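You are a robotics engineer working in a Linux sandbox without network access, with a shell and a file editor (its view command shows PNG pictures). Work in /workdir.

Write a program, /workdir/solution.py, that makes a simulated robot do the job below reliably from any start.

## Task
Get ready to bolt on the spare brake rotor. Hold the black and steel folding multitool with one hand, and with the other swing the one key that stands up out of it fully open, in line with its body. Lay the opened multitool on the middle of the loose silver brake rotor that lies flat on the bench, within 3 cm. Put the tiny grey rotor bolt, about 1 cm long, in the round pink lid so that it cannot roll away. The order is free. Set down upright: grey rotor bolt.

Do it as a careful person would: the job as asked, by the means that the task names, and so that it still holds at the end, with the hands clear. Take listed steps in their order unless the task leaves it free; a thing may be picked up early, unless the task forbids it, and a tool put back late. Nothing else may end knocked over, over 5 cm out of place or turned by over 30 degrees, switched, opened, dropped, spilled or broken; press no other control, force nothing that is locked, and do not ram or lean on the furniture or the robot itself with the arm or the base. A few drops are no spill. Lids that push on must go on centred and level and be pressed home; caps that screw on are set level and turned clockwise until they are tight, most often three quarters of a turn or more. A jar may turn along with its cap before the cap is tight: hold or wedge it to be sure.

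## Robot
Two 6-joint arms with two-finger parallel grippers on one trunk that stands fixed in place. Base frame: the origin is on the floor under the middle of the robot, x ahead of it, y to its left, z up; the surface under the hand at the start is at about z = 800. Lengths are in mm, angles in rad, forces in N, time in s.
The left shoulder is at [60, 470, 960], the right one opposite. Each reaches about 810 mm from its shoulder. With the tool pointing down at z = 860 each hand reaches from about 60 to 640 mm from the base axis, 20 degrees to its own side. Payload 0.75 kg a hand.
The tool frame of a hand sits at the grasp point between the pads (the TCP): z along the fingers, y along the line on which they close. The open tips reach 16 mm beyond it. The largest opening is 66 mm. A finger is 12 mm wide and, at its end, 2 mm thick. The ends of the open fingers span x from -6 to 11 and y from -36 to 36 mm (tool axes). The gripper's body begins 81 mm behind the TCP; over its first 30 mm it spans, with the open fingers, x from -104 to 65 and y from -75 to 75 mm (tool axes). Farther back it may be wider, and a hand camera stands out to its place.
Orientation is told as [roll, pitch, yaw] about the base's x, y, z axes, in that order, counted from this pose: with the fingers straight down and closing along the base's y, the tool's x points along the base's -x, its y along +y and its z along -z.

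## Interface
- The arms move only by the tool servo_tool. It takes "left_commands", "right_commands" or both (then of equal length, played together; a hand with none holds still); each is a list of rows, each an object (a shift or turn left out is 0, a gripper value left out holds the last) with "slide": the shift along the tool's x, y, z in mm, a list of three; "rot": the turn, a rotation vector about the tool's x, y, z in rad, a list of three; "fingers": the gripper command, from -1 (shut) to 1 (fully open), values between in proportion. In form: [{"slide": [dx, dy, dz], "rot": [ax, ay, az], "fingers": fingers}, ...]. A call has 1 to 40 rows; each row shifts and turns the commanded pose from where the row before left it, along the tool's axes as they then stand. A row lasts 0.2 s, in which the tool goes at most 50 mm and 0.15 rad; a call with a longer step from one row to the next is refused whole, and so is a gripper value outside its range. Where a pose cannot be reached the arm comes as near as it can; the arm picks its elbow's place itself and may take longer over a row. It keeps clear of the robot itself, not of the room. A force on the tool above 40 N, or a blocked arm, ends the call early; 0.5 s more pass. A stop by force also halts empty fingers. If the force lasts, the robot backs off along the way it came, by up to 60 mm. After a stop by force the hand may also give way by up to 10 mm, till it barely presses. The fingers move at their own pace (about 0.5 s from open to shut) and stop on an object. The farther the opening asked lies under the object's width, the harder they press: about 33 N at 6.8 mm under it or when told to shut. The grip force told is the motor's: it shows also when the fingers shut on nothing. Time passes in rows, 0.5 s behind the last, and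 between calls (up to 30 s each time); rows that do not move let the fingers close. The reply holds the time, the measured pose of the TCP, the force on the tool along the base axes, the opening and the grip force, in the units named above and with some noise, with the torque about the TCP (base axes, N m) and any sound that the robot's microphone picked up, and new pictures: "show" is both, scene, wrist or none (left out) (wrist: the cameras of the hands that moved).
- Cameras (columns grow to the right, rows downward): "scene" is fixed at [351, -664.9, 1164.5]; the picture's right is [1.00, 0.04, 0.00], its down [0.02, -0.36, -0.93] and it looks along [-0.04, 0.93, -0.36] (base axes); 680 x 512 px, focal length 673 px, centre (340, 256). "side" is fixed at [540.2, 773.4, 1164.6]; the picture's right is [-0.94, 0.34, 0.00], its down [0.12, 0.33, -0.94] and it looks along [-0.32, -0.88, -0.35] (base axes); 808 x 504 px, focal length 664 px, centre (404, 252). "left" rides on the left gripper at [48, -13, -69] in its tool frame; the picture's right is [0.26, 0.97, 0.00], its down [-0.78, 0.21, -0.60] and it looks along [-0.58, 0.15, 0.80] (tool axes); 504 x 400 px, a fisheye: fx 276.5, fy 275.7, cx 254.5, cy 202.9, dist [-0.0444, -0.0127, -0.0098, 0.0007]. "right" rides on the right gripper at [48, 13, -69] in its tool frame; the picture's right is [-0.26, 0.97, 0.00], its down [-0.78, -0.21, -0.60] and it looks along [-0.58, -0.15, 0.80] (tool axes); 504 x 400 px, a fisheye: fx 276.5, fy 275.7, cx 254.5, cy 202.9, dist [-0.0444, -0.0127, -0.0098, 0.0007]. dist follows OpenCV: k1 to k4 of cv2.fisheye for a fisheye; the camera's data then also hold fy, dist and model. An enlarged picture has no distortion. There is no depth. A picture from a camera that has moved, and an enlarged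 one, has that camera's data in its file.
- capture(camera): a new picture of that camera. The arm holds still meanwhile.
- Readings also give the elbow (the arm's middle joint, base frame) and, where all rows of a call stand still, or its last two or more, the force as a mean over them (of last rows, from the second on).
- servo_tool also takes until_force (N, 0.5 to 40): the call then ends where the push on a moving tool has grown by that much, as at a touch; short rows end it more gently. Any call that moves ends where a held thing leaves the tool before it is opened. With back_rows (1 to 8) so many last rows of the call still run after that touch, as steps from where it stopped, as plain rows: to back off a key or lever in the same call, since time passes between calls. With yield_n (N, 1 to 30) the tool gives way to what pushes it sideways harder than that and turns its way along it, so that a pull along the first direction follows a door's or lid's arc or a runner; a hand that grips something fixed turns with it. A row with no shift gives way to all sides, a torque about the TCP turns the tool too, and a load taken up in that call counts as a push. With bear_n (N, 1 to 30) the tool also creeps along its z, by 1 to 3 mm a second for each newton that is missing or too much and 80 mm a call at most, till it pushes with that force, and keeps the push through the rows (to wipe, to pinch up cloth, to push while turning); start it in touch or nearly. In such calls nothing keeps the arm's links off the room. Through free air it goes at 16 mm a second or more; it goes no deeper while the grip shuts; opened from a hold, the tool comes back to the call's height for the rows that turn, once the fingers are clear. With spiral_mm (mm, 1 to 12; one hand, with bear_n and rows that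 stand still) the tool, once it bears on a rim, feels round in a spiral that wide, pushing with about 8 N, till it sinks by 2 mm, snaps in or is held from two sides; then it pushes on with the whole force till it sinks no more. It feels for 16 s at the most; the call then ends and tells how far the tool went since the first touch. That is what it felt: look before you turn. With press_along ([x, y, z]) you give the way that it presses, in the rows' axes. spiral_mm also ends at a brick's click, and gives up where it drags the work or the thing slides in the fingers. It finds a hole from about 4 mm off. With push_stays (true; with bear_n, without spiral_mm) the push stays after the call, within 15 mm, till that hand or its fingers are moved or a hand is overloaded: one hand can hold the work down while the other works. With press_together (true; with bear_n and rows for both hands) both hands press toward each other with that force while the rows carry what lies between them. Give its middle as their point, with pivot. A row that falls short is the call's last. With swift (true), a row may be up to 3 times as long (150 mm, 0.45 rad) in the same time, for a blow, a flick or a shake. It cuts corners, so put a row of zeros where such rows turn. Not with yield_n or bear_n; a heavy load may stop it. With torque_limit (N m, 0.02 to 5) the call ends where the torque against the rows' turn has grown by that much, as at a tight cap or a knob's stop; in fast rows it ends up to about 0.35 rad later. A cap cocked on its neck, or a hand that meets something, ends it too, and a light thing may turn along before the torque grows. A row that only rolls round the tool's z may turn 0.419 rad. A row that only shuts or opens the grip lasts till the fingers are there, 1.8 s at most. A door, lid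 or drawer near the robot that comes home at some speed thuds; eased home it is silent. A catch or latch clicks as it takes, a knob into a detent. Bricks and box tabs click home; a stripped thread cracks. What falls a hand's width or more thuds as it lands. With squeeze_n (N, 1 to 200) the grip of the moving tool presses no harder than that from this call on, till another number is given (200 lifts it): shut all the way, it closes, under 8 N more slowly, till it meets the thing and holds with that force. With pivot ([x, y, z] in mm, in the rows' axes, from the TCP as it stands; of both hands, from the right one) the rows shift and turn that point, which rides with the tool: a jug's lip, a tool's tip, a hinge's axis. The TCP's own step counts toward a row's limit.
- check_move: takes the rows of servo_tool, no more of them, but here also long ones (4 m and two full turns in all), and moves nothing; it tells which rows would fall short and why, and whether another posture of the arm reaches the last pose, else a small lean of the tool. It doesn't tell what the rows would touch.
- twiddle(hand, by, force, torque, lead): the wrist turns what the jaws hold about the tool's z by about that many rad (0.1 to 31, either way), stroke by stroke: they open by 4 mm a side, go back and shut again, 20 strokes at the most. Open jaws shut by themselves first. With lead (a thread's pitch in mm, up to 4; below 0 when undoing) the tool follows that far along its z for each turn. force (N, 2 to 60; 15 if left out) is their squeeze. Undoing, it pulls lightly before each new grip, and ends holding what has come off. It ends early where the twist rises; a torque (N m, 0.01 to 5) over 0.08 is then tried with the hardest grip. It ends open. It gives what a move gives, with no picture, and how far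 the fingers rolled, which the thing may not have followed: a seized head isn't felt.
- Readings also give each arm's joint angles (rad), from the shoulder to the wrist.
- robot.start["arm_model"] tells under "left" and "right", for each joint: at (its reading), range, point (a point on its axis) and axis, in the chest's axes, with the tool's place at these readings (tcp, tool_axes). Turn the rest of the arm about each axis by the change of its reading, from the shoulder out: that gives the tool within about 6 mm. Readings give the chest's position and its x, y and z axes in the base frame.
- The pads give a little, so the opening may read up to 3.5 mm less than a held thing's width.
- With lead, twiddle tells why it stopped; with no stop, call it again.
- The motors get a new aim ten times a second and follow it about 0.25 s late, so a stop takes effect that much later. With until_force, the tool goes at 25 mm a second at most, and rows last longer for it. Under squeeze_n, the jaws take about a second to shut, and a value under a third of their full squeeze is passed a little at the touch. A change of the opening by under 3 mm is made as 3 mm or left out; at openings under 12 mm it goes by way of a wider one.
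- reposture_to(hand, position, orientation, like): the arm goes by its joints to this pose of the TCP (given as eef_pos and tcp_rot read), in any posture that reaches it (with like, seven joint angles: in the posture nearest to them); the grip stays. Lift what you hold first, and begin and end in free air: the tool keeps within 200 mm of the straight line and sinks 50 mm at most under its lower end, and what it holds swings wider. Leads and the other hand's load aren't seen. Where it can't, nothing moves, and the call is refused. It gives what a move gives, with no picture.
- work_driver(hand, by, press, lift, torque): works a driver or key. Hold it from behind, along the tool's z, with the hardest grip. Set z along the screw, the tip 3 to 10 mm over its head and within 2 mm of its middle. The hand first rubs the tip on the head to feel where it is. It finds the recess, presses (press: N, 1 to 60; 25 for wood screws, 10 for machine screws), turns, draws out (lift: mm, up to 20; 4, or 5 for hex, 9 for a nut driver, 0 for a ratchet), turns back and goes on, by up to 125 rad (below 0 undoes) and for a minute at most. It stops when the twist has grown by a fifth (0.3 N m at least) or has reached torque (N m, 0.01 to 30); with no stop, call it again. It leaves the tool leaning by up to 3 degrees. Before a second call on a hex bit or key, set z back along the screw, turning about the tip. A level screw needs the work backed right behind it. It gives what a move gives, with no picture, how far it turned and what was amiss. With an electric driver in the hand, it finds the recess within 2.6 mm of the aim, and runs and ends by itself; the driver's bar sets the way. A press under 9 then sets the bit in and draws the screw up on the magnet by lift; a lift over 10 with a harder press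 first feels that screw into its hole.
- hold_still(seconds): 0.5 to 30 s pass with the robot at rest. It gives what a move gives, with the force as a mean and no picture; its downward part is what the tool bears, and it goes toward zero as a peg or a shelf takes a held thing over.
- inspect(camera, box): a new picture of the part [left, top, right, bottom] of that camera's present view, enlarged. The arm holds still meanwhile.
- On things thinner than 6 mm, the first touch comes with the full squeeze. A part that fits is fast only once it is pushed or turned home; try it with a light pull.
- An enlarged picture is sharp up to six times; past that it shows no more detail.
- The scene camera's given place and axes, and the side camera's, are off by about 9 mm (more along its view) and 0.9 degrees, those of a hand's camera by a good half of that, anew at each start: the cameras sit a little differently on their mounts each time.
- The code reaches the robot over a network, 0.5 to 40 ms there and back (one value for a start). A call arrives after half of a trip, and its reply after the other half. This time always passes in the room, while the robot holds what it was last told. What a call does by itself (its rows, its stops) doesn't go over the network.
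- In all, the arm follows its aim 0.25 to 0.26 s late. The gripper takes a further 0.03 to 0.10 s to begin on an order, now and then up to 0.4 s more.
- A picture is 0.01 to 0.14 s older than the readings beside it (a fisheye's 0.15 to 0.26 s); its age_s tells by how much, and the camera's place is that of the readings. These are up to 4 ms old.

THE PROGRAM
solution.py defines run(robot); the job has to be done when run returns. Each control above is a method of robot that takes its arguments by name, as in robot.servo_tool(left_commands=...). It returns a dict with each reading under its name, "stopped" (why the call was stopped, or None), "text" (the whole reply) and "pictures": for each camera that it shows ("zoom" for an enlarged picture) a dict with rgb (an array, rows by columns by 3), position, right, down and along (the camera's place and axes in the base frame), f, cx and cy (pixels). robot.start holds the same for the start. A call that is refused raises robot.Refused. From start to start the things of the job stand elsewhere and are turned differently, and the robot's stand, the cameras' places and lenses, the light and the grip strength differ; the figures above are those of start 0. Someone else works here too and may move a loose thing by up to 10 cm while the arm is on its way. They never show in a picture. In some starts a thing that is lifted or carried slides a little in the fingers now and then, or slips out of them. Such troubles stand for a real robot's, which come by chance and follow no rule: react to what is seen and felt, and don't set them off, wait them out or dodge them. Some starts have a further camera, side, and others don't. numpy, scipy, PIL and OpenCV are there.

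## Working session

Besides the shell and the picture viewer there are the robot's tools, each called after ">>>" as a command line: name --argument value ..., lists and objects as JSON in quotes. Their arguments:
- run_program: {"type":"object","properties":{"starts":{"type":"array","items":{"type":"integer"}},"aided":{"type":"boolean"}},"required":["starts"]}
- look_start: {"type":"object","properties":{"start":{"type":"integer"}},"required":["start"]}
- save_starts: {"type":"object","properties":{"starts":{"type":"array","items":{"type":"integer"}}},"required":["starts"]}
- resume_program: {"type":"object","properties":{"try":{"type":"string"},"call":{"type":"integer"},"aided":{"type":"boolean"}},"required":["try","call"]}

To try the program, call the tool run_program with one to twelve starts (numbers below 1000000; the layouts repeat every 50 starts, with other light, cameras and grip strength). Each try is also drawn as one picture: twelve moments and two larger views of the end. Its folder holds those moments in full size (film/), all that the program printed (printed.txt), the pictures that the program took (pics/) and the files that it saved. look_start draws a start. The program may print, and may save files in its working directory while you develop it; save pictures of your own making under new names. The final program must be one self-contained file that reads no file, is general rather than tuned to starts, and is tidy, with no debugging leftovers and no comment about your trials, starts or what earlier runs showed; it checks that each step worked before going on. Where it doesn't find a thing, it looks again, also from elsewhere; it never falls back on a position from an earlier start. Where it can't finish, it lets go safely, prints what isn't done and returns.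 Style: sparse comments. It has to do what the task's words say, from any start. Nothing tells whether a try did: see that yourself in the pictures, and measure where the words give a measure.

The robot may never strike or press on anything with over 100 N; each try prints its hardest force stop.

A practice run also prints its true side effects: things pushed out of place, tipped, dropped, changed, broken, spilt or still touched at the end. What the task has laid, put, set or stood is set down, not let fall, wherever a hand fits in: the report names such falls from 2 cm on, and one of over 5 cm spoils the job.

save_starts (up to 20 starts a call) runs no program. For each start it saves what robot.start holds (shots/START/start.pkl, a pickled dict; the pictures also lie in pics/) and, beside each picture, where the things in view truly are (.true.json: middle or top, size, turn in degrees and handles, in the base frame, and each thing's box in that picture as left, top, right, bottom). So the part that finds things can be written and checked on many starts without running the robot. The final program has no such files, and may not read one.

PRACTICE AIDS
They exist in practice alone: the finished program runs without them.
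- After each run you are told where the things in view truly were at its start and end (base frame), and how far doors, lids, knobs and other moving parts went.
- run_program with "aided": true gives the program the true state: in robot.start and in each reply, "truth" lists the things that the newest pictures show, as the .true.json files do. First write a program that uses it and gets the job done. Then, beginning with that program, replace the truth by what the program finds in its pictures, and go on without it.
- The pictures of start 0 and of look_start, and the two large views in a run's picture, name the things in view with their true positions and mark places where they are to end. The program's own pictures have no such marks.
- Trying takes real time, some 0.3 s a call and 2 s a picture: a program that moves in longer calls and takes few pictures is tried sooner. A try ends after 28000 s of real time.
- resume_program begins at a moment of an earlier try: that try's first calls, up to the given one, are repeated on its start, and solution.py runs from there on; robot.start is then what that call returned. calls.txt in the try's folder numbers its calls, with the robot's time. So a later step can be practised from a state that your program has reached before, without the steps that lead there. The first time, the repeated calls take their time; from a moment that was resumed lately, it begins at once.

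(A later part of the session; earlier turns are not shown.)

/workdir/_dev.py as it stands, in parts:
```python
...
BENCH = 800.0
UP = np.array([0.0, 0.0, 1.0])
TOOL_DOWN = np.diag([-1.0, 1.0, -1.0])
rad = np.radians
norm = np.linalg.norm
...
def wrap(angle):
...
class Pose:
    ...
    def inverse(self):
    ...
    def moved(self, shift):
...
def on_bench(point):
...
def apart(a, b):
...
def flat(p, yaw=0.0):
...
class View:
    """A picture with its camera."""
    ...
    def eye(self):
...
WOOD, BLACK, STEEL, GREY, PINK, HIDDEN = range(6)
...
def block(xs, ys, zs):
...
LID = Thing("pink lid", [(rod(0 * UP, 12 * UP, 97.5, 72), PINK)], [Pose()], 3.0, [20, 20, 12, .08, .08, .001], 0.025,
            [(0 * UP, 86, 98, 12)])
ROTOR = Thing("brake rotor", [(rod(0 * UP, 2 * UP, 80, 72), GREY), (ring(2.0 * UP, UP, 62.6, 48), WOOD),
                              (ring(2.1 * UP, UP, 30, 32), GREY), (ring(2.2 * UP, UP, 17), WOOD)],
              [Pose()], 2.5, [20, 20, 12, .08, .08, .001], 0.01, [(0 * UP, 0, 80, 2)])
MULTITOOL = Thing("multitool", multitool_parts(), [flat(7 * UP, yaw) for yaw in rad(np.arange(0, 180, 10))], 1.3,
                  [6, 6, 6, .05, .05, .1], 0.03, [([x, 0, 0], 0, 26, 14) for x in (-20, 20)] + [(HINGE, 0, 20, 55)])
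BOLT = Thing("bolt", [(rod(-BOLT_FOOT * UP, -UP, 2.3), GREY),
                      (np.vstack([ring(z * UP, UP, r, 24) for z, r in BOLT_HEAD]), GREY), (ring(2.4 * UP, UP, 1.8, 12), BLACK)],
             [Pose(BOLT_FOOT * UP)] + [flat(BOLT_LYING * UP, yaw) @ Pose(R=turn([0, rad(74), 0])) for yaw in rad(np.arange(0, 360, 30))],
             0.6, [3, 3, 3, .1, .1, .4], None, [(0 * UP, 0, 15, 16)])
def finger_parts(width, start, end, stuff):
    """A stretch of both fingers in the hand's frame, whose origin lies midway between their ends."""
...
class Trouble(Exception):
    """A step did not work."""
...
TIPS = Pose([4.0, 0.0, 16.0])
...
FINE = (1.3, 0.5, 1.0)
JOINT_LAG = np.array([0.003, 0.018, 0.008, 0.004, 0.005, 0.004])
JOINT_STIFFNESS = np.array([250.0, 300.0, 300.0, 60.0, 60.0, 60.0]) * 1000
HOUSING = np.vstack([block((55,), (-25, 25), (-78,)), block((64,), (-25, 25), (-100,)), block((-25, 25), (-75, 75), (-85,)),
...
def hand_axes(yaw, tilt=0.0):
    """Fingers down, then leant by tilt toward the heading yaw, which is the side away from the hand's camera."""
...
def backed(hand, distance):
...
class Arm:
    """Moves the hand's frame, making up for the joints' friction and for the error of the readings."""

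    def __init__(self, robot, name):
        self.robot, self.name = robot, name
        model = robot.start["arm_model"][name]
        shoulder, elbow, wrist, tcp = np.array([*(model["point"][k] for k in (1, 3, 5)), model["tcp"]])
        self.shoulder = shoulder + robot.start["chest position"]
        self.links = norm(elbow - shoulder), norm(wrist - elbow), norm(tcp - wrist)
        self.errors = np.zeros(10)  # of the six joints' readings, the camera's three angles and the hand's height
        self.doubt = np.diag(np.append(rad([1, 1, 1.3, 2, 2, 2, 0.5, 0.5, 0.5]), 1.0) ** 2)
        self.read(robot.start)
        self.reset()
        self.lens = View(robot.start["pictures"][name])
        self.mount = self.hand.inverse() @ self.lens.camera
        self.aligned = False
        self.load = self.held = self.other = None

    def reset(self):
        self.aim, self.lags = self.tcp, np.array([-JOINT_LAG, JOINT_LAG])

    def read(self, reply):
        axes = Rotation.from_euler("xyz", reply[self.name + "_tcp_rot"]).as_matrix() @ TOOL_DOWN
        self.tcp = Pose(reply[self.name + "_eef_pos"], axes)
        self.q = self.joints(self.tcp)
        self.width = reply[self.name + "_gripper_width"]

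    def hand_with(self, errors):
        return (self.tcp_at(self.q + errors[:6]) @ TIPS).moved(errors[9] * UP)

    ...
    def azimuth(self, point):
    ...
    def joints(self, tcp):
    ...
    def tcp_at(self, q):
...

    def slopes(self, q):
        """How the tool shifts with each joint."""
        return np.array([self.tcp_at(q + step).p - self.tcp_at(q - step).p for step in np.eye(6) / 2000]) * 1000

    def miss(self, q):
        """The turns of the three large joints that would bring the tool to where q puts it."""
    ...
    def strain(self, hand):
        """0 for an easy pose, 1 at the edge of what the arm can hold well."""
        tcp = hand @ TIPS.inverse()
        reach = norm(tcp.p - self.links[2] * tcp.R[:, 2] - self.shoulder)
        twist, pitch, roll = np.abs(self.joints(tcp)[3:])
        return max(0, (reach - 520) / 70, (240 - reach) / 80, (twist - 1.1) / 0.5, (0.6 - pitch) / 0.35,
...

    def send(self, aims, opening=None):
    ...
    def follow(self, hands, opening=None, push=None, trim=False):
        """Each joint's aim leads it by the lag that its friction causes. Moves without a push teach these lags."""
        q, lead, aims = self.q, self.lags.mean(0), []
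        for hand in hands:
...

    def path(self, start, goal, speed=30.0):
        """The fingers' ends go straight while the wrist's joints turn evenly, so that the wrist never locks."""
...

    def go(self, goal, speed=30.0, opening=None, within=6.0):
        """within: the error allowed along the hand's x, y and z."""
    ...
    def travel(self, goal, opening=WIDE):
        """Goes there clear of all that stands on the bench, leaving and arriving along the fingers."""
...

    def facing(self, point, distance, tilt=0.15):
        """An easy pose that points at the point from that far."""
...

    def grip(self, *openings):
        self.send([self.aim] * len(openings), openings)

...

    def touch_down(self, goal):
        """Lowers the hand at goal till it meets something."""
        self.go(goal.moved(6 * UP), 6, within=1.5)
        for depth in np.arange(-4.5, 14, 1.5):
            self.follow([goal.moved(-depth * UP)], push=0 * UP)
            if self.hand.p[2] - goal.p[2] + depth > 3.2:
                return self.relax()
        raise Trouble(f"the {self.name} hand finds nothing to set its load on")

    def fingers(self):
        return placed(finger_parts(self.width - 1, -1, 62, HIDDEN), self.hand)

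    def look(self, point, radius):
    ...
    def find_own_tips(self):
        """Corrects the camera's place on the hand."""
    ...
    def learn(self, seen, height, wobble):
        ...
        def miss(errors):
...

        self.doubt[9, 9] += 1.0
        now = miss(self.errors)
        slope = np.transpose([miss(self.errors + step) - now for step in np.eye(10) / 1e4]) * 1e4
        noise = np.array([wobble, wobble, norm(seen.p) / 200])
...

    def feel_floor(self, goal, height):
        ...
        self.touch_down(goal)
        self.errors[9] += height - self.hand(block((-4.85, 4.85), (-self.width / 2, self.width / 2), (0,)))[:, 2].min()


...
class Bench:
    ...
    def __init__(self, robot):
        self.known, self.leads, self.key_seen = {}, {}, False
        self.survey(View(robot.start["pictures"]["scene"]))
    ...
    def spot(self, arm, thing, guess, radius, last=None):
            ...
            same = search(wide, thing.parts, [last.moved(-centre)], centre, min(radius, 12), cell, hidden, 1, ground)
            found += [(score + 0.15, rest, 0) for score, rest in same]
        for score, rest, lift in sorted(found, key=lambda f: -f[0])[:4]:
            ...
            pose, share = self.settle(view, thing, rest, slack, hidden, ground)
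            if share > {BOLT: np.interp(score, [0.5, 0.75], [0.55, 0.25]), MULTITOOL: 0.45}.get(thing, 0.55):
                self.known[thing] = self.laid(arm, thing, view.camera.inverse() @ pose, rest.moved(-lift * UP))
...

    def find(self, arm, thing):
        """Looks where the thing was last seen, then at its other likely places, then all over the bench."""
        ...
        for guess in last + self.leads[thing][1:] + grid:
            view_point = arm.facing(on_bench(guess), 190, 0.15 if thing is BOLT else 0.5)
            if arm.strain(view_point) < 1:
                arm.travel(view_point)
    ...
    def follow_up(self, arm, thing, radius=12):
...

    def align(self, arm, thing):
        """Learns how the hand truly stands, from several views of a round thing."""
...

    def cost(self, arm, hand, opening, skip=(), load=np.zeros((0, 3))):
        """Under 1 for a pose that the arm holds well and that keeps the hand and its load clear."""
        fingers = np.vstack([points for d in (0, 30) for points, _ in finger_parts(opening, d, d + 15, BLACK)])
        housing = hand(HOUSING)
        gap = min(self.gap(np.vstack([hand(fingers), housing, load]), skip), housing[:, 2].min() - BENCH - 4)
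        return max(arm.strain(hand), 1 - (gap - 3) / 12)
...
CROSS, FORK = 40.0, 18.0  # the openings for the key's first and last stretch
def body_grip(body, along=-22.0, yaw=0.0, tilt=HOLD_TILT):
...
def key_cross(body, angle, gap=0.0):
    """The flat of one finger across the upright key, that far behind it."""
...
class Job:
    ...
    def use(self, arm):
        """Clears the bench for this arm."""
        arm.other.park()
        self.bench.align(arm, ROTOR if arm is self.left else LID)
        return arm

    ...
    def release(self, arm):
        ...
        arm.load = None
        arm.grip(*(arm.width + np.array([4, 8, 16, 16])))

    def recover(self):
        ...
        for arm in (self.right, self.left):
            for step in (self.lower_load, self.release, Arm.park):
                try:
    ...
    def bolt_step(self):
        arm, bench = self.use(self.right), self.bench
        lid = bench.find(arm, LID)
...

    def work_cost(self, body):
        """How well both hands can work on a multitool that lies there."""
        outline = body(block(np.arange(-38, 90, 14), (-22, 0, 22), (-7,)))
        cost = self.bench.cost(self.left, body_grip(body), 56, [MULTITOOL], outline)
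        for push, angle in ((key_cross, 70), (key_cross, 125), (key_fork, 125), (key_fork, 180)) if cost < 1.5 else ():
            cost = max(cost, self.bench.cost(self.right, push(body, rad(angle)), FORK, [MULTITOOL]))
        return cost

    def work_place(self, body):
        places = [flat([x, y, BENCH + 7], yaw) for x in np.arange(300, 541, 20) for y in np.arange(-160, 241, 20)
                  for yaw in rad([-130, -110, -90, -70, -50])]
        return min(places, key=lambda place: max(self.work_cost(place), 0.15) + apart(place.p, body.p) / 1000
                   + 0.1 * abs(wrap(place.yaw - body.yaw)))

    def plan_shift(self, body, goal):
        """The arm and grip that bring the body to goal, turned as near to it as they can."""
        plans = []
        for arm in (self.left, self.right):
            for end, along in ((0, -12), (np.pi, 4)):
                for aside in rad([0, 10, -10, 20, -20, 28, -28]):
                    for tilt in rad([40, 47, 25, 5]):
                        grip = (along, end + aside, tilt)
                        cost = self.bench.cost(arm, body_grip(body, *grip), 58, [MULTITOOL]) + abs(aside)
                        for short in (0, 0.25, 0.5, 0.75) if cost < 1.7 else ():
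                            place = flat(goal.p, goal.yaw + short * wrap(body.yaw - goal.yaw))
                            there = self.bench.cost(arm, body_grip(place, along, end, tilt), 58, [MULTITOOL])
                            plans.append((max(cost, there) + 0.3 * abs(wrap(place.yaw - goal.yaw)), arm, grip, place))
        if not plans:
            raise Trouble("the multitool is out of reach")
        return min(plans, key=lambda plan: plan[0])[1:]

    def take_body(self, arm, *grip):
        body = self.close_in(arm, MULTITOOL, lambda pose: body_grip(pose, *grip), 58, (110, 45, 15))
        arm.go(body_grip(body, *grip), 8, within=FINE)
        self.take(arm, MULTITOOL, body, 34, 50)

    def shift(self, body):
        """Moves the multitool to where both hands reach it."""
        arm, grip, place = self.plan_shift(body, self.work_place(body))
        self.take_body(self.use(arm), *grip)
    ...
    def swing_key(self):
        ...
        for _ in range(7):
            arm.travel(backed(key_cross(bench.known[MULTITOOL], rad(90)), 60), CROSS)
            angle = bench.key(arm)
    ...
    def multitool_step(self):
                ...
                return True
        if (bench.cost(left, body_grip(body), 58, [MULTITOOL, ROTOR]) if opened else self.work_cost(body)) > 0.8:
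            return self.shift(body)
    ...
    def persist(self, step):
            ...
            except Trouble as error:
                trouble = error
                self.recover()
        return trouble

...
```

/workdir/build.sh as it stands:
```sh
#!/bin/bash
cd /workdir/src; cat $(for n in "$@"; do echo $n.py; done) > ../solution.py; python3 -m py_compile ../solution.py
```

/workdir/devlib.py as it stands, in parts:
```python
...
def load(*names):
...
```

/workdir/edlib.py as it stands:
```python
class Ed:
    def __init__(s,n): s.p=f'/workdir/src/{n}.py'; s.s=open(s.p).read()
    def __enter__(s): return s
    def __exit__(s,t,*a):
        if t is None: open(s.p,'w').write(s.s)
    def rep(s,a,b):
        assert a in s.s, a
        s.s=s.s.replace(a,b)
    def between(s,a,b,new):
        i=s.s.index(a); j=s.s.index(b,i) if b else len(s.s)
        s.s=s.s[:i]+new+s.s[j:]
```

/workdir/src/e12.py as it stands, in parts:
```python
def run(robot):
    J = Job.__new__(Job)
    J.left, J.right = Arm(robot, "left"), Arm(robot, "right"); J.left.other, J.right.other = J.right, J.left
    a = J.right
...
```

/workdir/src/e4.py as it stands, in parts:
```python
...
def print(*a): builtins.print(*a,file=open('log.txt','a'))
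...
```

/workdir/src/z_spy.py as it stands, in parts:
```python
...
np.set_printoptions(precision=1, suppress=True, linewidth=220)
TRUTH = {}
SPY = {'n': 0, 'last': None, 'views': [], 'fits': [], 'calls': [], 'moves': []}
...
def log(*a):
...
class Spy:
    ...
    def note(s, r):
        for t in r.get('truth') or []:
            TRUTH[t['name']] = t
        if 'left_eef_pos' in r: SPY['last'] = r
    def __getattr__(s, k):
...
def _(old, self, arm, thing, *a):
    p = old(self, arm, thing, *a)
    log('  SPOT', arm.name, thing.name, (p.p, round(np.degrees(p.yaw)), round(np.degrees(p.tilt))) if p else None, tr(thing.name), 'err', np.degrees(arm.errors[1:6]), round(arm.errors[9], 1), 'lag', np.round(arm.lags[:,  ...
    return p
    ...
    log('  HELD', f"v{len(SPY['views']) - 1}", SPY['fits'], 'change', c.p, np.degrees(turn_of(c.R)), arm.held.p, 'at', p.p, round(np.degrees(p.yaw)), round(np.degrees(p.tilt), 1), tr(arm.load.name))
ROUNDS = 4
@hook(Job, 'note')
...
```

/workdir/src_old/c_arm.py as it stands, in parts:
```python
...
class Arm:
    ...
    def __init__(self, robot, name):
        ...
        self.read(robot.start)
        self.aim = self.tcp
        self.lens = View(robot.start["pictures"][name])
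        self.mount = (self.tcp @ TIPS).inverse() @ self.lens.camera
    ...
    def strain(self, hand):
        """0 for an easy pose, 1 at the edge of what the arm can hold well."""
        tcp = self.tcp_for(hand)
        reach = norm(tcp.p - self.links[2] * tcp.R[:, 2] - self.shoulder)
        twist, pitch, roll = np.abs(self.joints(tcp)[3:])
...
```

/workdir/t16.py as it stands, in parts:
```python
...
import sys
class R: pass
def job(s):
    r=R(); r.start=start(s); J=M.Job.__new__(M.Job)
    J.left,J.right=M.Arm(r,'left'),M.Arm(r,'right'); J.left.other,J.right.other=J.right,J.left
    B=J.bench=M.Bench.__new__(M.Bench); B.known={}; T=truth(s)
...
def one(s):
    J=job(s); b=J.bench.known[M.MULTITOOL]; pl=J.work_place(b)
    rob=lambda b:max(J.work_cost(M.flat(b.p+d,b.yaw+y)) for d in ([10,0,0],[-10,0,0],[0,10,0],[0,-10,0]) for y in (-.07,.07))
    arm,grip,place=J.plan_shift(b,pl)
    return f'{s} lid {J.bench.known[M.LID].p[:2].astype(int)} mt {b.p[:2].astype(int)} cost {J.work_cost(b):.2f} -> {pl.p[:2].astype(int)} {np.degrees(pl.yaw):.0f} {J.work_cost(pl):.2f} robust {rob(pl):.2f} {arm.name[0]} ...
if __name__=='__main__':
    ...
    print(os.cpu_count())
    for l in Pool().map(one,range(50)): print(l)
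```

>>> run_program --starts '[34,30]' --aided true

```text
start 34: the program ran to its end; ended at 154 s after 73 calls; force stops 0; side effects: none; picture: runs/025_start34/film.png
truly, at the start (base frame, mm): folding multitool middle [576.0, -134.0, 807.0], turned -90.0 degrees; star key middle [584.0, -160.0, 821.0], turned to 70.0 degrees (shut 0.0, open 180.0); slotted brake rotor middle [532.0, 200.0, 801.0], turned 77.0 degrees; spare bolt middle [541.0, -358.0, 805.0], turned 107.0 degrees; pink lid top [401.0, -53.0, 802.0], turned 101.0 degrees; three millimetre key middle [562.0, -153.0, 807.0], turned to -0.0 degrees (shut 0.0, open 180.0); cross-head key middle [573.0, -152.0, 807.0], turned to -0.0 degrees (shut 0.0, open 180.0); four millimetre key middle [568.0, -119.0, 807.0], turned to -0.0 degrees (shut 0.0, open 180.0); five millimetre key middle [579.0, -122.0, 807.0], turned to -0.0 degrees (shut 0.0, open 180.0); thinnest hex key middle [589.0, -113.0, 807.0], turned to -0.0 degrees (shut 0.0, open 180.0); pink tub lid middle [401.0, -53.0, 806.0], turned 101.0 degrees; pink rag middle [674.0, -474.0, 816.0], its own corners [[675.0, -324.0, 803.0], [653.0, -574.0, 803.0], [655.0, -617.0, 806.0], [787.0, -409.0, 808.0]], 38% lying open
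truly, at the end (base frame, mm): folding multitool middle [576.0, -134.0, 807.0], turned -90.0 degrees; star key middle [584.0, -160.0, 821.0], turned to 70.0 degrees (shut 0.0, open 180.0); slotted brake rotor middle [532.0, 200.0, 801.0], turned 77.0 degrees; spare bolt middle [541.0, -358.0, 805.0], turned 107.0 degrees; pink lid top [401.0, -53.0, 802.0], turned 101.0 degrees; three millimetre key middle [562.0, -153.0, 807.0], turned to -0.0 degrees (shut 0.0, open 180.0); cross-head key middle [573.0, -152.0, 807.0], turned to -0.0 degrees (shut 0.0, open 180.0); four millimetre key middle [568.0, -119.0, 807.0], turned to -0.0 degrees (shut 0.0, open 180.0); five millimetre key middle [579.0, -122.0, 807.0], turned to -0.0 degrees (shut 0.0, open 180.0); thinnest hex key middle [589.0, -113.0, 807.0], turned to -0.0 degrees (shut 0.0, open 180.0); pink tub lid middle [401.0, -53.0, 806.0], turned 101.0 degrees; pink rag middle [674.0, -474.0, 816.0], its own corners [[675.0, -324.0, 803.0], [653.0, -574.0, 803.0], [655.0, -617.0, 806.0], [787.0, -409.0, 808.0]], 38% lying open; combination pliers middle [811.0, -407.0, 805.0], turned -173.0 degrees; cable adjuster middle [869.0, -251.0, 804.0], turned 132.0 degrees; pliers handle middle [807.0, -425.0, 805.0], turned to 0.0 degrees (shut 0.0, open 32.0); green star driver middle [430.0, 779.0, 806.0], turned -90.0 degrees
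truly, parts that move: star key turns from 0 (shut) to 180 (open) degrees: 70 at the start, 70 to 70 on the way, 70 at the end; three millimetre key turns from 0 (shut) to 180 (open) degrees: -0 at the start, -0 to -0 on the way, -0 at the end; cross-head key turns from 0 (shut) to 180 (open) degrees: -0 at the start, -0 to -0 on the way, -0 at the end; four millimetre key turns from 0 (shut) to 180 (open) degrees: -0 at the start, -0 to -0 on the way, -0 at the end; five millimetre key turns from 0 (shut) to 180 (open) degrees: -0 at the start, -0 to -0 on the way, -0 at the end; thinnest hex key turns from 0 (shut) to 180 (open) degrees: -0 at the start, -0 to -0 on the way, -0 at the end; pliers handle turns from 0 (shut) to 32 (open) degrees: 0 at the start, 0 to 0 on the way, 0 at the end

start 30: the program ran to its end; ended at 153 s after 73 calls; force stops 0; side effects: none; picture: runs/025_start30/film.png
truly, at the start (base frame, mm): folding multitool middle [511.0, 162.0, 807.0], turned -90.0 degrees; star key middle [519.0, 136.0, 821.0], turned to 70.0 degrees (shut 0.0, open 180.0); slotted brake rotor middle [373.0, 310.0, 801.0], turned 175.0 degrees; spare bolt middle [315.0, -169.0, 805.0], turned 68.0 degrees; pink lid top [334.0, -6.0, 802.0], turned -99.0 degrees; pink tub lid middle [334.0, -6.0, 806.0], turned -99.0 degrees; four millimetre key middle [503.0, 177.0, 807.0], turned to -0.0 degrees (shut 0.0, open 180.0); thinnest hex key middle [525.0, 183.0, 807.0], turned to -0.0 degrees (shut 0.0, open 180.0); five millimetre key middle [514.0, 174.0, 807.0], turned to -0.0 degrees (shut 0.0, open 180.0); three millimetre key middle [498.0, 143.0, 807.0], turned to -0.0 degrees (shut 0.0, open 180.0); cross-head key middle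 [508.0, 144.0, 807.0], turned to -0.0 degrees (shut 0.0, open 180.0); pink rag middle [624.0, -374.0, 816.0], its own corners [[625.0, -224.0, 803.0], [603.0, -474.0, 803.0], [605.0, -517.0, 806.0], [737.0, -309.0, 808.0]], 38% lying open
truly, at the end (base frame, mm): folding multitool middle [511.0, 162.0, 807.0], turned -90.0 degrees; star key middle [519.0, 136.0, 821.0], turned to 70.0 degrees (shut 0.0, open 180.0); slotted brake rotor middle [373.0, 310.0, 801.0], turned 175.0 degrees; spare bolt middle [315.0, -169.0, 805.0], turned 68.0 degrees; pink lid top [334.0, -6.0, 802.0], turned -99.0 degrees; pink rag middle [624.0, -374.0, 816.0], its own corners [[625.0, -224.0, 803.0], [603.0, -474.0, 803.0], [605.0, -517.0, 806.0], [737.0, -309.0, 808.0]], 38% lying open; combination pliers middle [761.0, -307.0, 805.0], turned -173.0 degrees; pliers handle middle [757.0, -325.0, 805.0], turned to 0.0 degrees (shut 0.0, open 32.0); pink tub lid middle [334.0, -6.0, 806.0], turned -99.0 degrees; long cap bolt middle [786.0, -349.0, 803.0], turned -167.0 degrees; headset top cap middle [762.0, -395.0, 803.0], turned -90.0 degrees; cable adjuster middle [819.0, -151.0, 804.0], turned 132.0 degrees; headset ring middle [800.0, -371.0, 802.0], turned -90.0 degrees; ball bearing middle [838.0, -329.0, 803.0], turned -90.0 degrees; inner race middle [838.0, -329.0, 803.0], turned to 0.0 degrees (shut 0.0, open 360.0); three millimetre key middle [498.0, 143.0, 807.0], turned to -0.0 degrees (shut 0.0, open 180.0)
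truly, parts that move: star key turns from 0 (shut) to 180 (open) degrees: 70 at the start, 70 to 70 on the way, 70 at the end; four millimetre key turns from 0 (shut) to 180 (open) degrees: -0 at the start, -0 to -0 on the way, -0 at the end; thinnest hex key turns from 0 (shut) to 180 (open) degrees: -0 at the start, -0 to -0 on the way, -0 at the end; five millimetre key turns from 0 (shut) to 180 (open) degrees: -0 at the start, -0 to -0 on the way, -0 at the end; three millimetre key turns from 0 (shut) to 180 (open) degrees: -0 at the start, -0 to -0 on the way, -0 at the end; cross-head key turns from 0 (shut) to 180 (open) degrees: -0 at the start, -0 to -0 on the way, -0 at the end; pliers handle turns from 0 (shut) to 32 (open) degrees: 0 at the start, 0 to 0 on the way, 0 at the end; inner race turns from 0 (shut) to 360 (open) degrees: 0 at the start, 0 to 0 on the way, 0 at the end
```

```bash
cd /workdir && grep -h -e SYNC -e TEXT runs/025_*/log.txt | cut -c1-260; python3 t20.py r 025_start34 025_start30
```

```text
SYNC [-0.1  0.2 -1.7] [-2.  2. -1.] 3.3 [0.929, 0.403, 0.0, 1.246, 0.0, 1.508, 0.927] [0.929, 0.407, 0.0, 1.246, 0.0, 1.508, 0.927]
SYNC [ 0.2 -0.1 -2.4] [-4.  1. -1.] 4.0 [0.929, 0.407, 0.0, 1.246, 0.0, 1.508, 0.927] [0.929, 0.41, 0.0, 1.246, 0.0, 1.508, 0.927]
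SYNC [ 0.1  0.  -1.3] [-0.  1.  0.] 5.1 [0.456, 0.166, 0.0, 1.463, 0.0, 1.525, 0.454] [0.456, 0.168, 0.0, 1.464, 0.0, 1.524, 0.454]
SYNC [-0.2 -0.1 -0.5] [-2.  2.  0.] 5.8 [0.456, 0.168, 0.0, 1.464, 0.0, 1.524, 0.454] [0.456, 0.168, 0.0, 1.466, 0.0, 1.524, 0.454]
```

View /workdir/v/a.png

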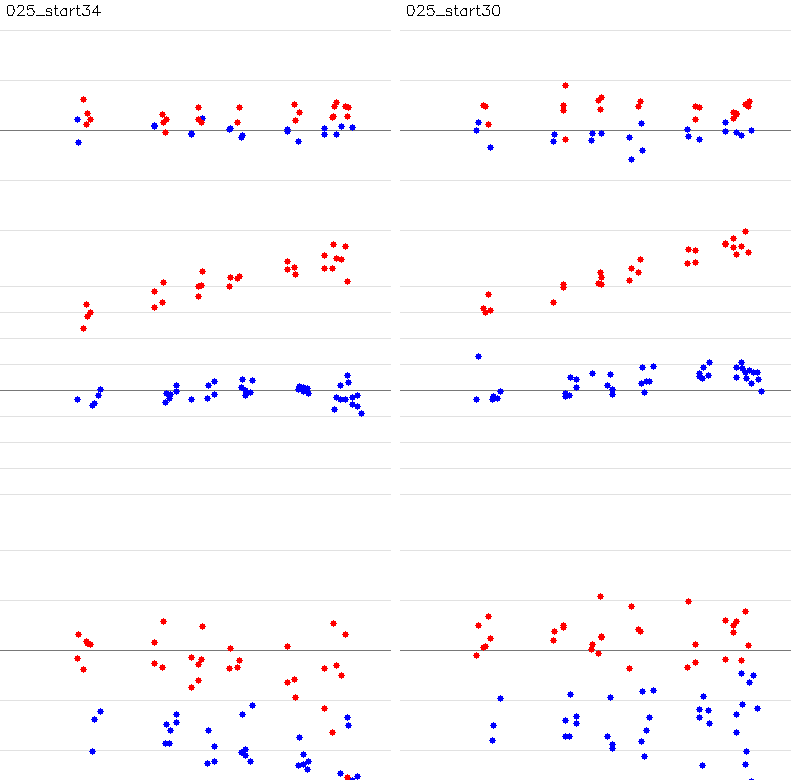

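```bash
cd /workdir && cat > t21.py <<'E'
from vlib import *
np.set_printoptions(precision=1,suppress=True,linewidth=200)
for run in sys.argv[1:]:
  calls,moves=pickle.load(open(f'runs/{run}/moves.pkl','rb'))
  for arm in ('right','left'):
    print(run,arm)
    for j in range(6):
        out=[]
        for sg in (-1,1):
            X,Y=[],[]
            for m in moves:
                A=m['aims']; q=m['q']
                if m['arm']!=arm or m['kind']!='go' or len(A)<5: continue
                v=A[-3,j]-A[-5,j]
                if v*sg<0.002 or (q[j]-m['q0'][j])*sg<0.004: continue
                r=306*np.cos(q[1])+300*np.cos(q[2]-q[1])
                X.append([1,(r-450)/100]); Y.append(1000*(A[-2,j]-q[j]))
            if len(Y)<5: continue
            X,Y=np.array(X),np.array(Y); w=np.linalg.lstsq(X,Y,rcond=None)[0]
            out.append(f'{sg:+d} n{len(Y)} {w} sd {np.std(Y-X@w):.1f}')
        if out: print('  ',j,*out,sep='   ')
E
python3 t21.py 025_start34 025_start30
python3 - <<'E'
import pickle,numpy as np
np.set_printoptions(precision=1,suppress=True,linewidth=200)
calls,moves=pickle.load(open('/workdir/runs/025_start34/moves.pkl','rb'))
for m in moves[1:36:2]:
    q=m['q']; j=np.array(m['j']); jq=np.array([j[0],1.371-j[1],j[3]-0.195,j[4],j[5],j[6]])
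    print(int(306*np.cos(q[1])+300*np.cos(q[2]-q[1])),1000*(q-jq),'move',1000*(q-m['q0'])[:3],'lag',1000*(m['aims'][-2]-q)[:3],'rest',1000*(m['aims'][-1]-q)[:3])
E
```

```text
025_start34 right
     0   -1 n19 [-0.2 -0.1] sd 1.2   +1 n23 [3.1 0.5] sd 1.5
     1   -1 n40 [-1.5  0.1] sd 3.3   +1 n28 [42.3  7.9] sd 3.5
     2   -1 n37 [-20.2  -5.1] sd 5.1   +1 n32 [-3.6 -3. ] sd 5.6
     3   -1 n17 [-4.1 -0.5] sd 3.1   +1 n18 [ 3.4 -2.8] sd 3.7
     4   -1 n34 [-3.7  1.1] sd 3.9   +1 n31 [5.1 0.6] sd 3.1
     5   -1 n25 [-1.   1.4] sd 3.3   +1 n24 [5.8 0.1] sd 4.1
025_start34 left
025_start30 right
     0   -1 n20 [-1.1  0.3] sd 1.8   +1 n22 [4.2 0. ] sd 2.1
     1   -1 n40 [3.1 3.2] sd 3.0   +1 n27 [46.3  9.2] sd 2.6
     2   -1 n37 [-15.   -0.7] sd 5.9   +1 n32 [2.7 0. ] sd 3.7
     3   -1 n16 [-5.7 -0.5] sd 2.7   +1 n16 [2.  0.4] sd 3.6
     4   -1 n35 [-5.3 -1.4] sd 2.7   +1 n28 [ 2.8 -2.4] sd 3.5
     5   -1 n26 [-1.5  1.1] sd 4.8   +1 n24 [ 6.1 -0.2] sd 4.0
025_start30 left
294 [ 0.4  2.9 -2.1  0.2 -0.6  1.2] move [246.9 253.2 708.2] lag [ 2.1 29.7  1.2] rest [-0.9 11.7 -6.8]
290 [-0.5  4.7 -0.7 -0.6  0.2  2.3] move [33.2 82.5 19.2] lag [ 1.1 32.7  1.7] rest [ 0.9 14.7 -6.6]
299 [-0.7  3.3 -0.4  0.3 -1.1 -0.3] move [ -4.4 -37.8 -74.4] lag [  1.4  -5.3 -13.9] rest [ 2.4 14.4 -5.5]
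385 [-0.1  3.9  1.1 -0.  -1.8  0.6] move [  2.5 -50.8 -18.9] lag [  0.4   1.8 -13. ] rest [-0.9 19.  -3.3]
361 [-0.8  3.7 -0.2 -0.6 -1.7  0.1] move [-21.4  11.   61.7] lag [ 0.8 38.1  1.5] rest [ 2.1 19.2 -7.5]
455 [-0.1  5.1  0.3 -0.1 -3.1  0.6] move [ -70.  -251.6 -323.4] lag [ -1.1   4.2 -13. ] rest [ 0.3 25.1 -2.5]
449 [-0.2  4.5  0.6  0.9 -1.9 -0.8] move [18.2 61.6 62.5] lag [ 1.6 42.7 -3.5] rest [ -0.   23.8 -13.5]
458 [-0.9  5.4  1.5  1.  -3.2 -2.9] move [  1.1 -35.2 -92.4] lag [  2.8  -0.1 -19.9] rest [  1.9  20.7 -11.7]
523 [ 0.4  2.6 -0.5  0.  -1.  -0.3] move [ -3.6 -52.8 -43.1] lag [ -0.6   0.6 -24. ] rest [  1.6  21.7 -13.9]
502 [ 0.6  4.3  0.8  1.1 -4.1  0.4] move [-14.3  10.6  59.8] lag [ 0.2 49.4  0.8] rest [ 3.2 26.3 -9.6]
552 [-0.6  5.3  1.7  3.7 -2.7 -2.2] move [ 176.6 -141.8 -263.7] lag [  5.6  -2.9 -29.7] rest [  3.   22.  -17.4]
550 [-0.7  3.7  1.   0.1 -2.7 -0.5] move [ 14.7  80.5 108.9] lag [ 2.8 56.   5.2] rest [-0.1 32.8 -4.7]
558 [-0.9  5.4  0.6 -4.  -2.1  3. ] move [   2.4  -69.1 -161.6] lag [  1.6   1.8 -24.6] rest [ -0.6  26.4 -16.7]
575 [-1.1  5.8  0.5  1.8 -1.4 -1.7] move [ -0.1 -67.1 -71.7] lag [  5.3  -2.1 -25.3] rest [  3.3  23.2 -17. ]
553 [-1.   4.5  0.1 -1.1  0.1  1.4] move [-13.8  47.1 135.7] lag [-0.8 50.7 -3.2] rest [  1.6  23.  -15.6]
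413 [-0.3  3.1 -0.1 -0.7 -2.2  0.9] move [-149.1  616.2 1040.1] lag [ 2.2 45.5  4.8] rest [ 4.6 18.3 -7.8]
408 [ 0.   3.7 -0.1 -1.  -1.3  1.8] move [17.1 73.3 50.8] lag [ 4.4 39.9 -2.9] rest [  3.4  18.2 -13.8]
419 [-0.8  5.3  1.   0.7 -3.7 -0.2] move [ -3.7 -37.1 -95.2] lag [  1.7   1.9 -16.1] rest [ 3.7 22.2 -8.1]
```

```bash
cd /workdir && python3 - <<'E'
from edlib import Ed
with Ed('c_arm') as e:
    e.rep('''JOINT_LAG = np.array([0.003, 0.018, 0.008, 0.004, 0.005, 0.004])
''','''# How far each joint trails its aim, going down and going up, at mid reach, and the change of that for each mm more.
JOINT_LAG = np.array([[-2, 0, -17, -4, -4, -4], [2, 44, -1, 4, 4, 4]]) / 1e3
JOINT_LAG_SLOPE = np.array([[0, 15, -25, 0, 0, 0], [0, 85, -15, 0, 0, 0]]) / 1e6
''')
    e.rep('''    def __init__(self, robot, name):
        self.robot, self.name = robot, name
''','''    def __init__(self, robot, name, landmark):
        self.robot, self.name, self.landmark = robot, name, landmark
''')
    e.between("        self.errors = np.zeros(10)","        self.lens = View(",'''        self.errors = np.zeros(12)  # of the six joints' readings, the camera's three angles and the hand's place
        self.doubt = np.diag(np.append(rad([1, 1, 1.3, 2, 2, 2, 0.5, 0.5, 0.5]), [0, 0, 1]) ** 2)
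        self.lags = JOINT_LAG.copy()
        self.read(robot.start)
        self.sync()
''')
    e.between("    def reset(self):","    def read(self",'''    def sync(self):
        """Rows are only steps. This names a pose outright, so that the robot's aim is known."""
        aim = self.tcp_at(self.q + self.lags_at(self.q).mean(0))
        angles = Rotation.from_matrix(aim.R @ TOOL_DOWN).as_euler("xyz")
        try:
            reply = self.robot.reposture_to(hand=self.name, position=aim.p.tolist(), orientation=angles.tolist(),
                                            like=self.posture)
        except self.robot.Refused:
            self.aim = self.tcp
        else:
            self.read(reply)
            self.aim = self.tcp if reply["stopped"] else aim

''')
    e.rep('''        self.q = self.joints(self.tcp)
''','''        self.q, self.posture = self.joints(self.tcp), list(reply[self.name + "_joint angles"])
''')
    e.rep(".moved(errors[9] * UP)",".moved(errors[9:])")
    e.rep('''    def slopes(self, q):''','''    def lags_at(self, q):
        reach = self.links[0] * np.cos(q[1]) + self.links[1] * np.cos(q[2] - q[1])
        return self.lags + (reach - 450) * JOINT_LAG_SLOPE

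    def tcp_for(self, hand):
        return hand.moved(-self.errors[9:]) @ TIPS.inverse()

    def slopes(self, q):''')
    e.rep('''        tcp = hand @ TIPS.inverse()
        reach =''','''        tcp = self.tcp_for(hand)
        reach =''')
    e.rep('''                self.reset()
                self.other.reset()
''','''                self.aim, self.other.aim = self.tcp, self.other.tcp
''')
    e.rep('''                self.reset()
''','''                self.aim = self.tcp
''')
    e.between("        q, lead, aims = self.q","    def path(self",'''        q, lead, aims = self.q, np.zeros(6), []
        for hand in hands:
            before, q = q, self.joints(self.tcp_for(hand)) - self.errors[:6]
            if q[4] < min(0.15, self.q[4] - 0.02):
                raise Trouble(f"the {self.name} wrist would lock")
            low, high = self.lags_at(q)
            lead = np.clip(lead + (60 * self.miss(q) if trim else 20 * (q - before)) / (high - low), -1, 1)
            rest = q + (low + high) / 2 + (0 if push is None else self.slopes(q) @ push / JOINT_STIFFNESS)
            aims.append(self.tcp_at(rest + lead * (high - low) / 2))
        self.send(aims + [aims[-1], self.tcp_at(rest)], opening)
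        if push is None:
            self.lags += 0.5 * np.array([lead == -1, lead == 1]) * np.clip(self.miss(q), -0.012, 0.012)
            self.lags[1] = np.maximum(self.lags[1], self.lags[0] + 0.4 * (JOINT_LAG[1] - JOINT_LAG[0]))

''')
    e.between("    def facing(self","    def grip(self",'''    def facing(self, point, distance, tilt, aside=0.0):
        """An easy pose that points at the point from that far, leant and turned aside about so much."""
        poses = [backed(Pose(point, hand_axes(self.azimuth(point) + share * aside, lean)), distance)
                 for lean in sorted(np.arange(0.05, 0.95, 0.05), key=lambda lean: abs(lean - tilt)) for share in (1, 0.6, 0)]
        return min(poses, key=lambda pose: max(self.strain(pose), 0.5))

''')
    e.between("    def touch_down(self","    def fingers(self",'''    def touch_down(self, goal):
        """Lowers the hand at goal till it rests on something. The higher that is, the harder it makes sure."""
        self.go(goal.moved(6 * UP), 6, within=1.5)
        for depth in np.arange(-3, 14, 1.5):
            before = self.hand.p[2]
            self.follow([goal.moved(-depth * UP)], push=0 * UP)
            above = self.hand.p[2] - goal.p[2]
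            if abs(before - self.hand.p[2]) < 0.6 and depth + min(above, 1.5) > 3.2:
                return
        raise Trouble(f"the {self.name} hand finds nothing to rest on")

''')
    e.rep("self.doubt[9, 9] += 1.0","self.doubt[11, 11] += 1.0")
    e.rep("np.eye(10) / 1e4","np.eye(12) / 1e4")
    e.rep("self.errors[9] += height","self.errors[11] += height")
with Ed('d_job') as e:
    e.rep("self.known, self.leads, self.key_seen = {}, {}, False","self.known, self.leads, self.key_seen, self.troubles = {}, {}, False, 0")
    e.rep("found += [(score + 0.15, rest, 0)","found += [(score + 0.25, rest, 0)")
    e.rep("{BOLT: np.interp(score, [0.5, 0.75], [0.55, 0.25]), MULTITOOL: 0.45}","{BOLT: max(0.95 - score, 0.2), MULTITOOL: 0.45}")
    e.rep('''            view_point = arm.facing(on_bench(guess), 190, 0.15 if thing is BOLT else 0.5)
''','''            view_point = self.view_point(arm, thing, guess)
''')
    e.rep('''    def find(self, arm, thing):''','''    def view_point(self, arm, thing, point):
        """Where to look at it from; each trouble turns this another way."""
        return arm.facing(on_bench(point), 190, 0.15 if thing is BOLT else 0.5, 0.5 * np.sin(2 * self.troubles))

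    def find(self, arm, thing):''')
    e.between("    def align(self","    def cost(self",'''    def align(self, arm):
        """Learns how the hand truly stands, from several views of a round thing."""
        thing = arm.landmark
        if thing in self.known:
            arm.travel(self.view_point(arm, thing, self.known[thing].p))
        arm.find_own_tips()
        point = self.find(arm, thing).p
        for aside, tilt in ((-1.0, 0.6), (0, 0.75), (1.0, 0.6)):
            arm.travel(arm.facing(point, 165, tilt, aside))
            point = self.follow_up(arm, thing, 35).p
        arm.aligned = True
        if arm.other.aligned:
            self.agree(arm, arm.other.landmark)

    def agree(self, arm, thing):
        """Makes this arm put things where the other one, which saw that thing last, puts them."""
        before = self.known[thing]
        shift = before.p - self.find(arm, thing).p
        if norm(shift) < 35:
            arm.errors[9:] += shift
            self.known.update({thing: before, arm.landmark: self.known[arm.landmark].moved(shift)})

    def gap(self, points, skip=(), solid=False):
        """The least distance of these points from the things on the bench and from the robot's own plate."""
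        gaps = [np.maximum(points[:, 0] - 195, points[:, 2] - BENCH - 48)]
        for thing, pose in self.known.items():
            for middle, inner, outer, height in () if thing in skip else thing.bulk:
                away = apart(points, pose(middle))
                gaps.append(np.maximum(away - outer if solid else np.maximum(away - outer, inner - away),
                                       points[:, 2] - BENCH - height))
        return np.min(gaps)

''')
    e.rep("gap = min(self.gap(np.vstack([hand(fingers), housing, load]), skip), housing[:, 2].min() - BENCH - 4)",
          "gap = min(self.gap(np.vstack([hand(fingers), load]), skip), self.gap(housing, skip, True), housing[:, 2].min() - BENCH - 4)")
    e.rep("for d in (0, 30) for points, _ in finger_parts(opening, d, d + 15, BLACK)","for d in (0, 18, 36) for points, _ in finger_parts(opening, d, d + 9, BLACK)")
    e.rep('Arm(robot, "left"), Arm(robot, "right")','Arm(robot, "left", ROTOR), Arm(robot, "right", LID)')
    e.rep('''        self.bench.align(arm, ROTOR if arm is self.left else LID)
''','''        if not arm.aligned:
            self.bench.align(arm)
''')
    e.rep("arm.grip(*(arm.width + np.array([4, 8, 16, 16])))","arm.grip(*(arm.width + np.minimum([4, 8, 16, 16], 16 if arm.width < 25 else 10)))")
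    e.rep("for step in (self.lower_load, self.release, Arm.park):","for step in (self.lower_load, self.release, Arm.park, Arm.sync):")
    e.rep('''                trouble = error
''','''                trouble = error
                self.bench.troubles += 1
''')
    e.between("    def work_cost(self","    def take_body(self",'''    def work_cost(self, body):
        """How well both hands can work on a multitool that lies there."""
        outline = body(np.vstack([block(np.linspace(-38, 38, 7), (-21, 21), (-7,)), block((50, 62, 74, 86), (2, 14), (-7,))]))
        cost = self.bench.cost(self.left, body_grip(body), 56, [MULTITOOL], outline)
        for push, angle in ((key_cross, 70), (key_cross, 125), (key_fork, 125), (key_fork, 180)) if cost < 1.5 else ():
            cost = max(cost, self.bench.cost(self.right, push(body, rad(angle)), FORK, [MULTITOOL]))
        return cost

    def work_places(self):
        """The best places for the two-handed work, as (cost, pose)."""
        places = [flat([x, y, BENCH + 7], -np.pi / 2) for x in np.arange(300, 561, 10) for y in np.arange(-100, 141, 15)]
        return sorted(((self.work_cost(place), place) for place in places), key=lambda rated: rated[0])[:50]

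    def plan_shift(self, body, places):
        """The arm, grip and place that bring the body to one of these places, turned as near to it as they can."""
        grips = [(arm, along, end, aside, tilt) for arm in (self.left, self.right) for end, along in ((0, -12), (np.pi, 4))
                 for aside in rad([0, 10, -10, 20, -20, 28, -28]) for tilt in rad([40, 47, 25, 5])]
        costs = [self.bench.cost(arm, body_grip(body, along, end + aside, tilt), 58, [MULTITOOL]) + abs(aside)
                 for arm, along, end, aside, tilt in grips]
        if min(costs) > 1.7:
            raise Trouble("the multitool is out of reach")
        plans = []
        for k in np.argsort(costs)[:10]:
            arm, along, end, aside, tilt = grips[k]
            for work, goal in places:
                twist = wrap(body.yaw - goal.yaw)
                for short in np.linspace(0, twist, 4, endpoint=False) if abs(twist) > 0.5 else [0]:
                    place = flat(goal.p, goal.yaw + short)
                    there = self.bench.cost(arm, body_grip(place, along, end, tilt), 50, [MULTITOOL])
                    rating = sum(max(cost, 0.25) ** 2 for cost in (costs[k], there, work)) + 0.4 * abs(short)
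                    plans.append((rating + apart(place.p, body.p) / 2000, arm, (along, end + aside, tilt), place))
        return min(plans, key=lambda plan: plan[0])[1:]

''')
    e.rep('''    def shift(self, body):''','''    def shift(self, body, places):''')
    e.rep("self.plan_shift(body, self.work_place(body))","self.plan_shift(body, places)")
    e.rep("arm.travel(backed(key_cross(bench.known[MULTITOOL], rad(90)), 60), CROSS)","arm.travel(key_cross(bench.known[MULTITOOL], rad(90)) @ Pose([25, 0, -70]), CROSS)")
    e.between("        if (bench.cost(left, body_grip(body), 58","        self.use(self.right)",'''        places = self.work_places()
        cost = bench.cost(left, body_grip(body), 58, [MULTITOOL, ROTOR]) if opened else self.work_cost(body)
        if cost > np.clip(places[0][0] + 0.4, 0.8, 1.1):
            return self.shift(body, places)
''')
with Ed('z_spy') as e:
    e.rep("round(arm.errors[9], 1), 'lag', np.round(arm.lags[:, :3].T.ravel() * 1000).astype(int))","arm.errors[9:], 'lag', np.round(arm.lags[:, :3].T.ravel() * 1000).astype(int))")
    e.rep("ROUNDS = 4","ROUNDS = 6")
    e.rep('''            TRUTH[t['name']] = t
''','''            o = SEEN.get(t['name'])
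            if t['name'] in ('spare bolt', 'pink tub lid', 'slotted brake rotor') and (o is None or norm(np.subtract(o['centre'], t['centre'])) > 2.5):
                if o and not (t['name'] == 'spare bolt' and t['centre'][2] > 812): log('MOVED', t['name'], o['centre'], t['centre'], t['tilt'])
                SEEN[t['name']] = t
            TRUTH[t['name']] = t
''')
    e.rep("TRUTH = {}","TRUTH = {}; SEEN = {}")
E
sed -i "s/M.Arm(r,'left'),M.Arm(r,'right')/M.Arm(r,'left',M.ROTOR),M.Arm(r,'right',M.LID)/; s/^class R: pass/class R:\n    Refused=ValueError\n    def reposture_to(s,**k): raise ValueError/" t16.py
python3 - <<'E'
s=open('/workdir/t16.py').read()
s=s.replace("pl=J.work_place(b)","pls=J.work_places()").replace("arm,grip,place=J.plan_shift(b,pl)","arm,grip,place=J.plan_shift(b,pls); pl=place; th=J.bench.cost(arm,M.body_grip(pl,grip[0],round(grip[1]/np.pi)*np.pi,grip[2]),50,[M.MULTITOOL]); fr=J.bench.cost(arm,M.body_grip(b,*grip),58,[M.MULTITOOL])")
s=s.replace("robust {rob(pl):.2f}","best {pls[0][0]:.2f} rob {rob(pl):.2f} from {fr:.2f} there {th:.2f}").replace("for l in Pool().map(one,range(50)): print(l)","for l in Pool().map(one,range(50)):\n        if max(float(x) for x in __import__('re').findall(r'(?:rob|from|there) (\\S+)',l))>0.7: print(l)")
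open('/workdir/t16.py','w').write(s)
E
time python3 t16.py 2>&1 | tail -52
```

```text
2
5 lid [395 -47] mt [565  18] cost 1.21 -> [520  20] -90 0.72 best 0.64 rob 1.39 from 0.27 there 0.28 l [-12.     0.35   0.82] -90
6 lid [ 373 -114] mt [ 561 -158] cost 2.30 -> [500 -10] -90 0.29 best 0.29 rob 0.82 from 0.14 there 0.35 r [4.   3.14 0.7 ] -90
14 lid [416 -80] mt [591 -39] cost 1.60 -> [340 125] -90 0.62 best 0.62 rob 0.89 from 0.32 there 0.32 r [4.   2.65 0.82] -90
15 lid [390 -94] mt [ 570 -142] cost 2.25 -> [510   5] -90 0.51 best 0.46 rob 1.32 from 0.03 there 0.59 r [4.   2.97 0.7 ] -90
21 lid [ 391 -100] mt [569   2] cost 1.12 -> [510   5] -90 0.56 best 0.52 rob 1.32 from 0.45 there 0.28 l [-12.     0.35   0.82] -90
24 lid [355 -53] mt [531  43] cost 1.06 -> [490 -10] -90 0.20 best 0.20 rob 0.95 from 0.26 there 0.17 l [-12.     0.     0.82] -90
28 lid [385 -17] mt [538 152] cost 2.32 -> [520   5] -90 0.59 best 0.59 rob 0.93 from 0.13 there 0.40 l [-12.     0.     0.82] -90
29 lid [378 -46] mt [563 -10] cost 1.04 -> [510   5] -90 0.48 best 0.41 rob 1.13 from 0.48 there 0.28 l [-12.     0.35   0.82] -90
30 lid [334  -6] mt [511 162] cost 2.21 -> [470  20] -90 0.25 best 0.18 rob 0.86 from 0.00 there 0.13 l [-12.    0.    0.7] -90
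32 lid [347  14] mt [527  50] cost 1.09 -> [500 -10] -90 0.30 best 0.30 rob 0.88 from 0.16 there 0.29 l [-12.     0.     0.82] -90
34 lid [401 -53] mt [ 576 -134] cost 2.24 -> [490 -55] -90 0.68 best 0.65 rob 1.64 from 0.13 there 0.13 r [4.   2.97 0.82] -90
35 lid [352  78] mt [510 168] cost 2.27 -> [500 -10] -90 0.31 best 0.31 rob 0.77 from 0.13 there 0.29 l [-12.     0.     0.82] -90
40 lid [405 -30] mt [572  18] cost 1.29 -> [490 -40] -90 0.75 best 0.74 rob 1.69 from 0.36 there 0.43 l [-12.     0.35   0.82] -90
real	0m14.554s
user	0m25.454s
sys	0m0.550s
```

```bash
cd /workdir && python3 - <<'E'
from edlib import Ed
with Ed('d_job') as e:
    e.rep("gap = min(self.gap(np.vstack([hand(fingers), load]), skip), self.gap(housing, skip, True), housing[:, 2].min() - BENCH - 4)",
          "gap = min(self.gap(hand(fingers), skip), self.gap(np.vstack([housing, load]), skip, True), housing[:, 2].min() - BENCH - 4)")
E
time python3 t16.py 2>&1 | tail -52
```

```text
2
5 lid [395 -47] mt [565  18] cost 1.21 -> [520  20] -90 0.72 best 0.64 rob 1.39 from 0.27 there 0.28 l [-12.     0.35   0.82] -90
6 lid [ 373 -114] mt [ 561 -158] cost 2.30 -> [500 -10] -90 0.29 best 0.29 rob 0.82 from 0.14 there 0.35 r [4.   3.14 0.7 ] -90
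14 lid [416 -80] mt [591 -39] cost 1.60 -> [340 125] -90 0.62 best 0.62 rob 0.89 from 0.32 there 0.32 r [4.   2.65 0.82] -90
15 lid [390 -94] mt [ 570 -142] cost 2.25 -> [510   5] -90 0.51 best 0.46 rob 1.32 from 0.03 there 0.59 r [4.   2.97 0.7 ] -90
21 lid [ 391 -100] mt [569   2] cost 1.12 -> [510   5] -90 0.56 best 0.52 rob 1.32 from 0.45 there 0.28 l [-12.     0.35   0.82] -90
24 lid [355 -53] mt [531  43] cost 1.06 -> [490 -10] -90 0.20 best 0.20 rob 0.95 from 0.26 there 0.17 l [-12.     0.     0.82] -90
28 lid [385 -17] mt [538 152] cost 2.32 -> [520   5] -90 0.59 best 0.59 rob 0.93 from 0.13 there 0.40 l [-12.     0.     0.82] -90
29 lid [378 -46] mt [563 -10] cost 1.04 -> [510   5] -90 0.48 best 0.41 rob 1.13 from 0.48 there 0.28 l [-12.     0.35   0.82] -90
30 lid [334  -6] mt [511 162] cost 2.21 -> [470  20] -90 0.25 best 0.18 rob 0.86 from 0.00 there 0.13 l [-12.    0.    0.7] -90
32 lid [347  14] mt [527  50] cost 1.09 -> [500 -10] -90 0.30 best 0.30 rob 0.88 from 0.16 there 0.29 l [-12.     0.     0.82] -90
34 lid [401 -53] mt [ 576 -134] cost 2.24 -> [330 125] -90 0.70 best 0.65 rob 1.32 from 0.16 there 0.13 r [4.   2.97 0.7 ] -90
35 lid [352  78] mt [510 168] cost 2.27 -> [500 -10] -90 0.31 best 0.31 rob 0.77 from 0.13 there 0.29 l [-12.     0.     0.82] -90
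40 lid [405 -30] mt [572  18] cost 1.29 -> [530  20] -90 0.83 best 0.74 rob 1.72 from 0.36 there 0.41 l [-12.     0.35   0.82] -90
real	0m13.285s
user	0m23.491s
sys	0m0.389s
```

```bash
cd /workdir && ./build.sh a_geom b_view c_arm d_job z_spy && python3 -m pyflakes solution.py 2>/dev/null | head
```

```text
(no output)
```

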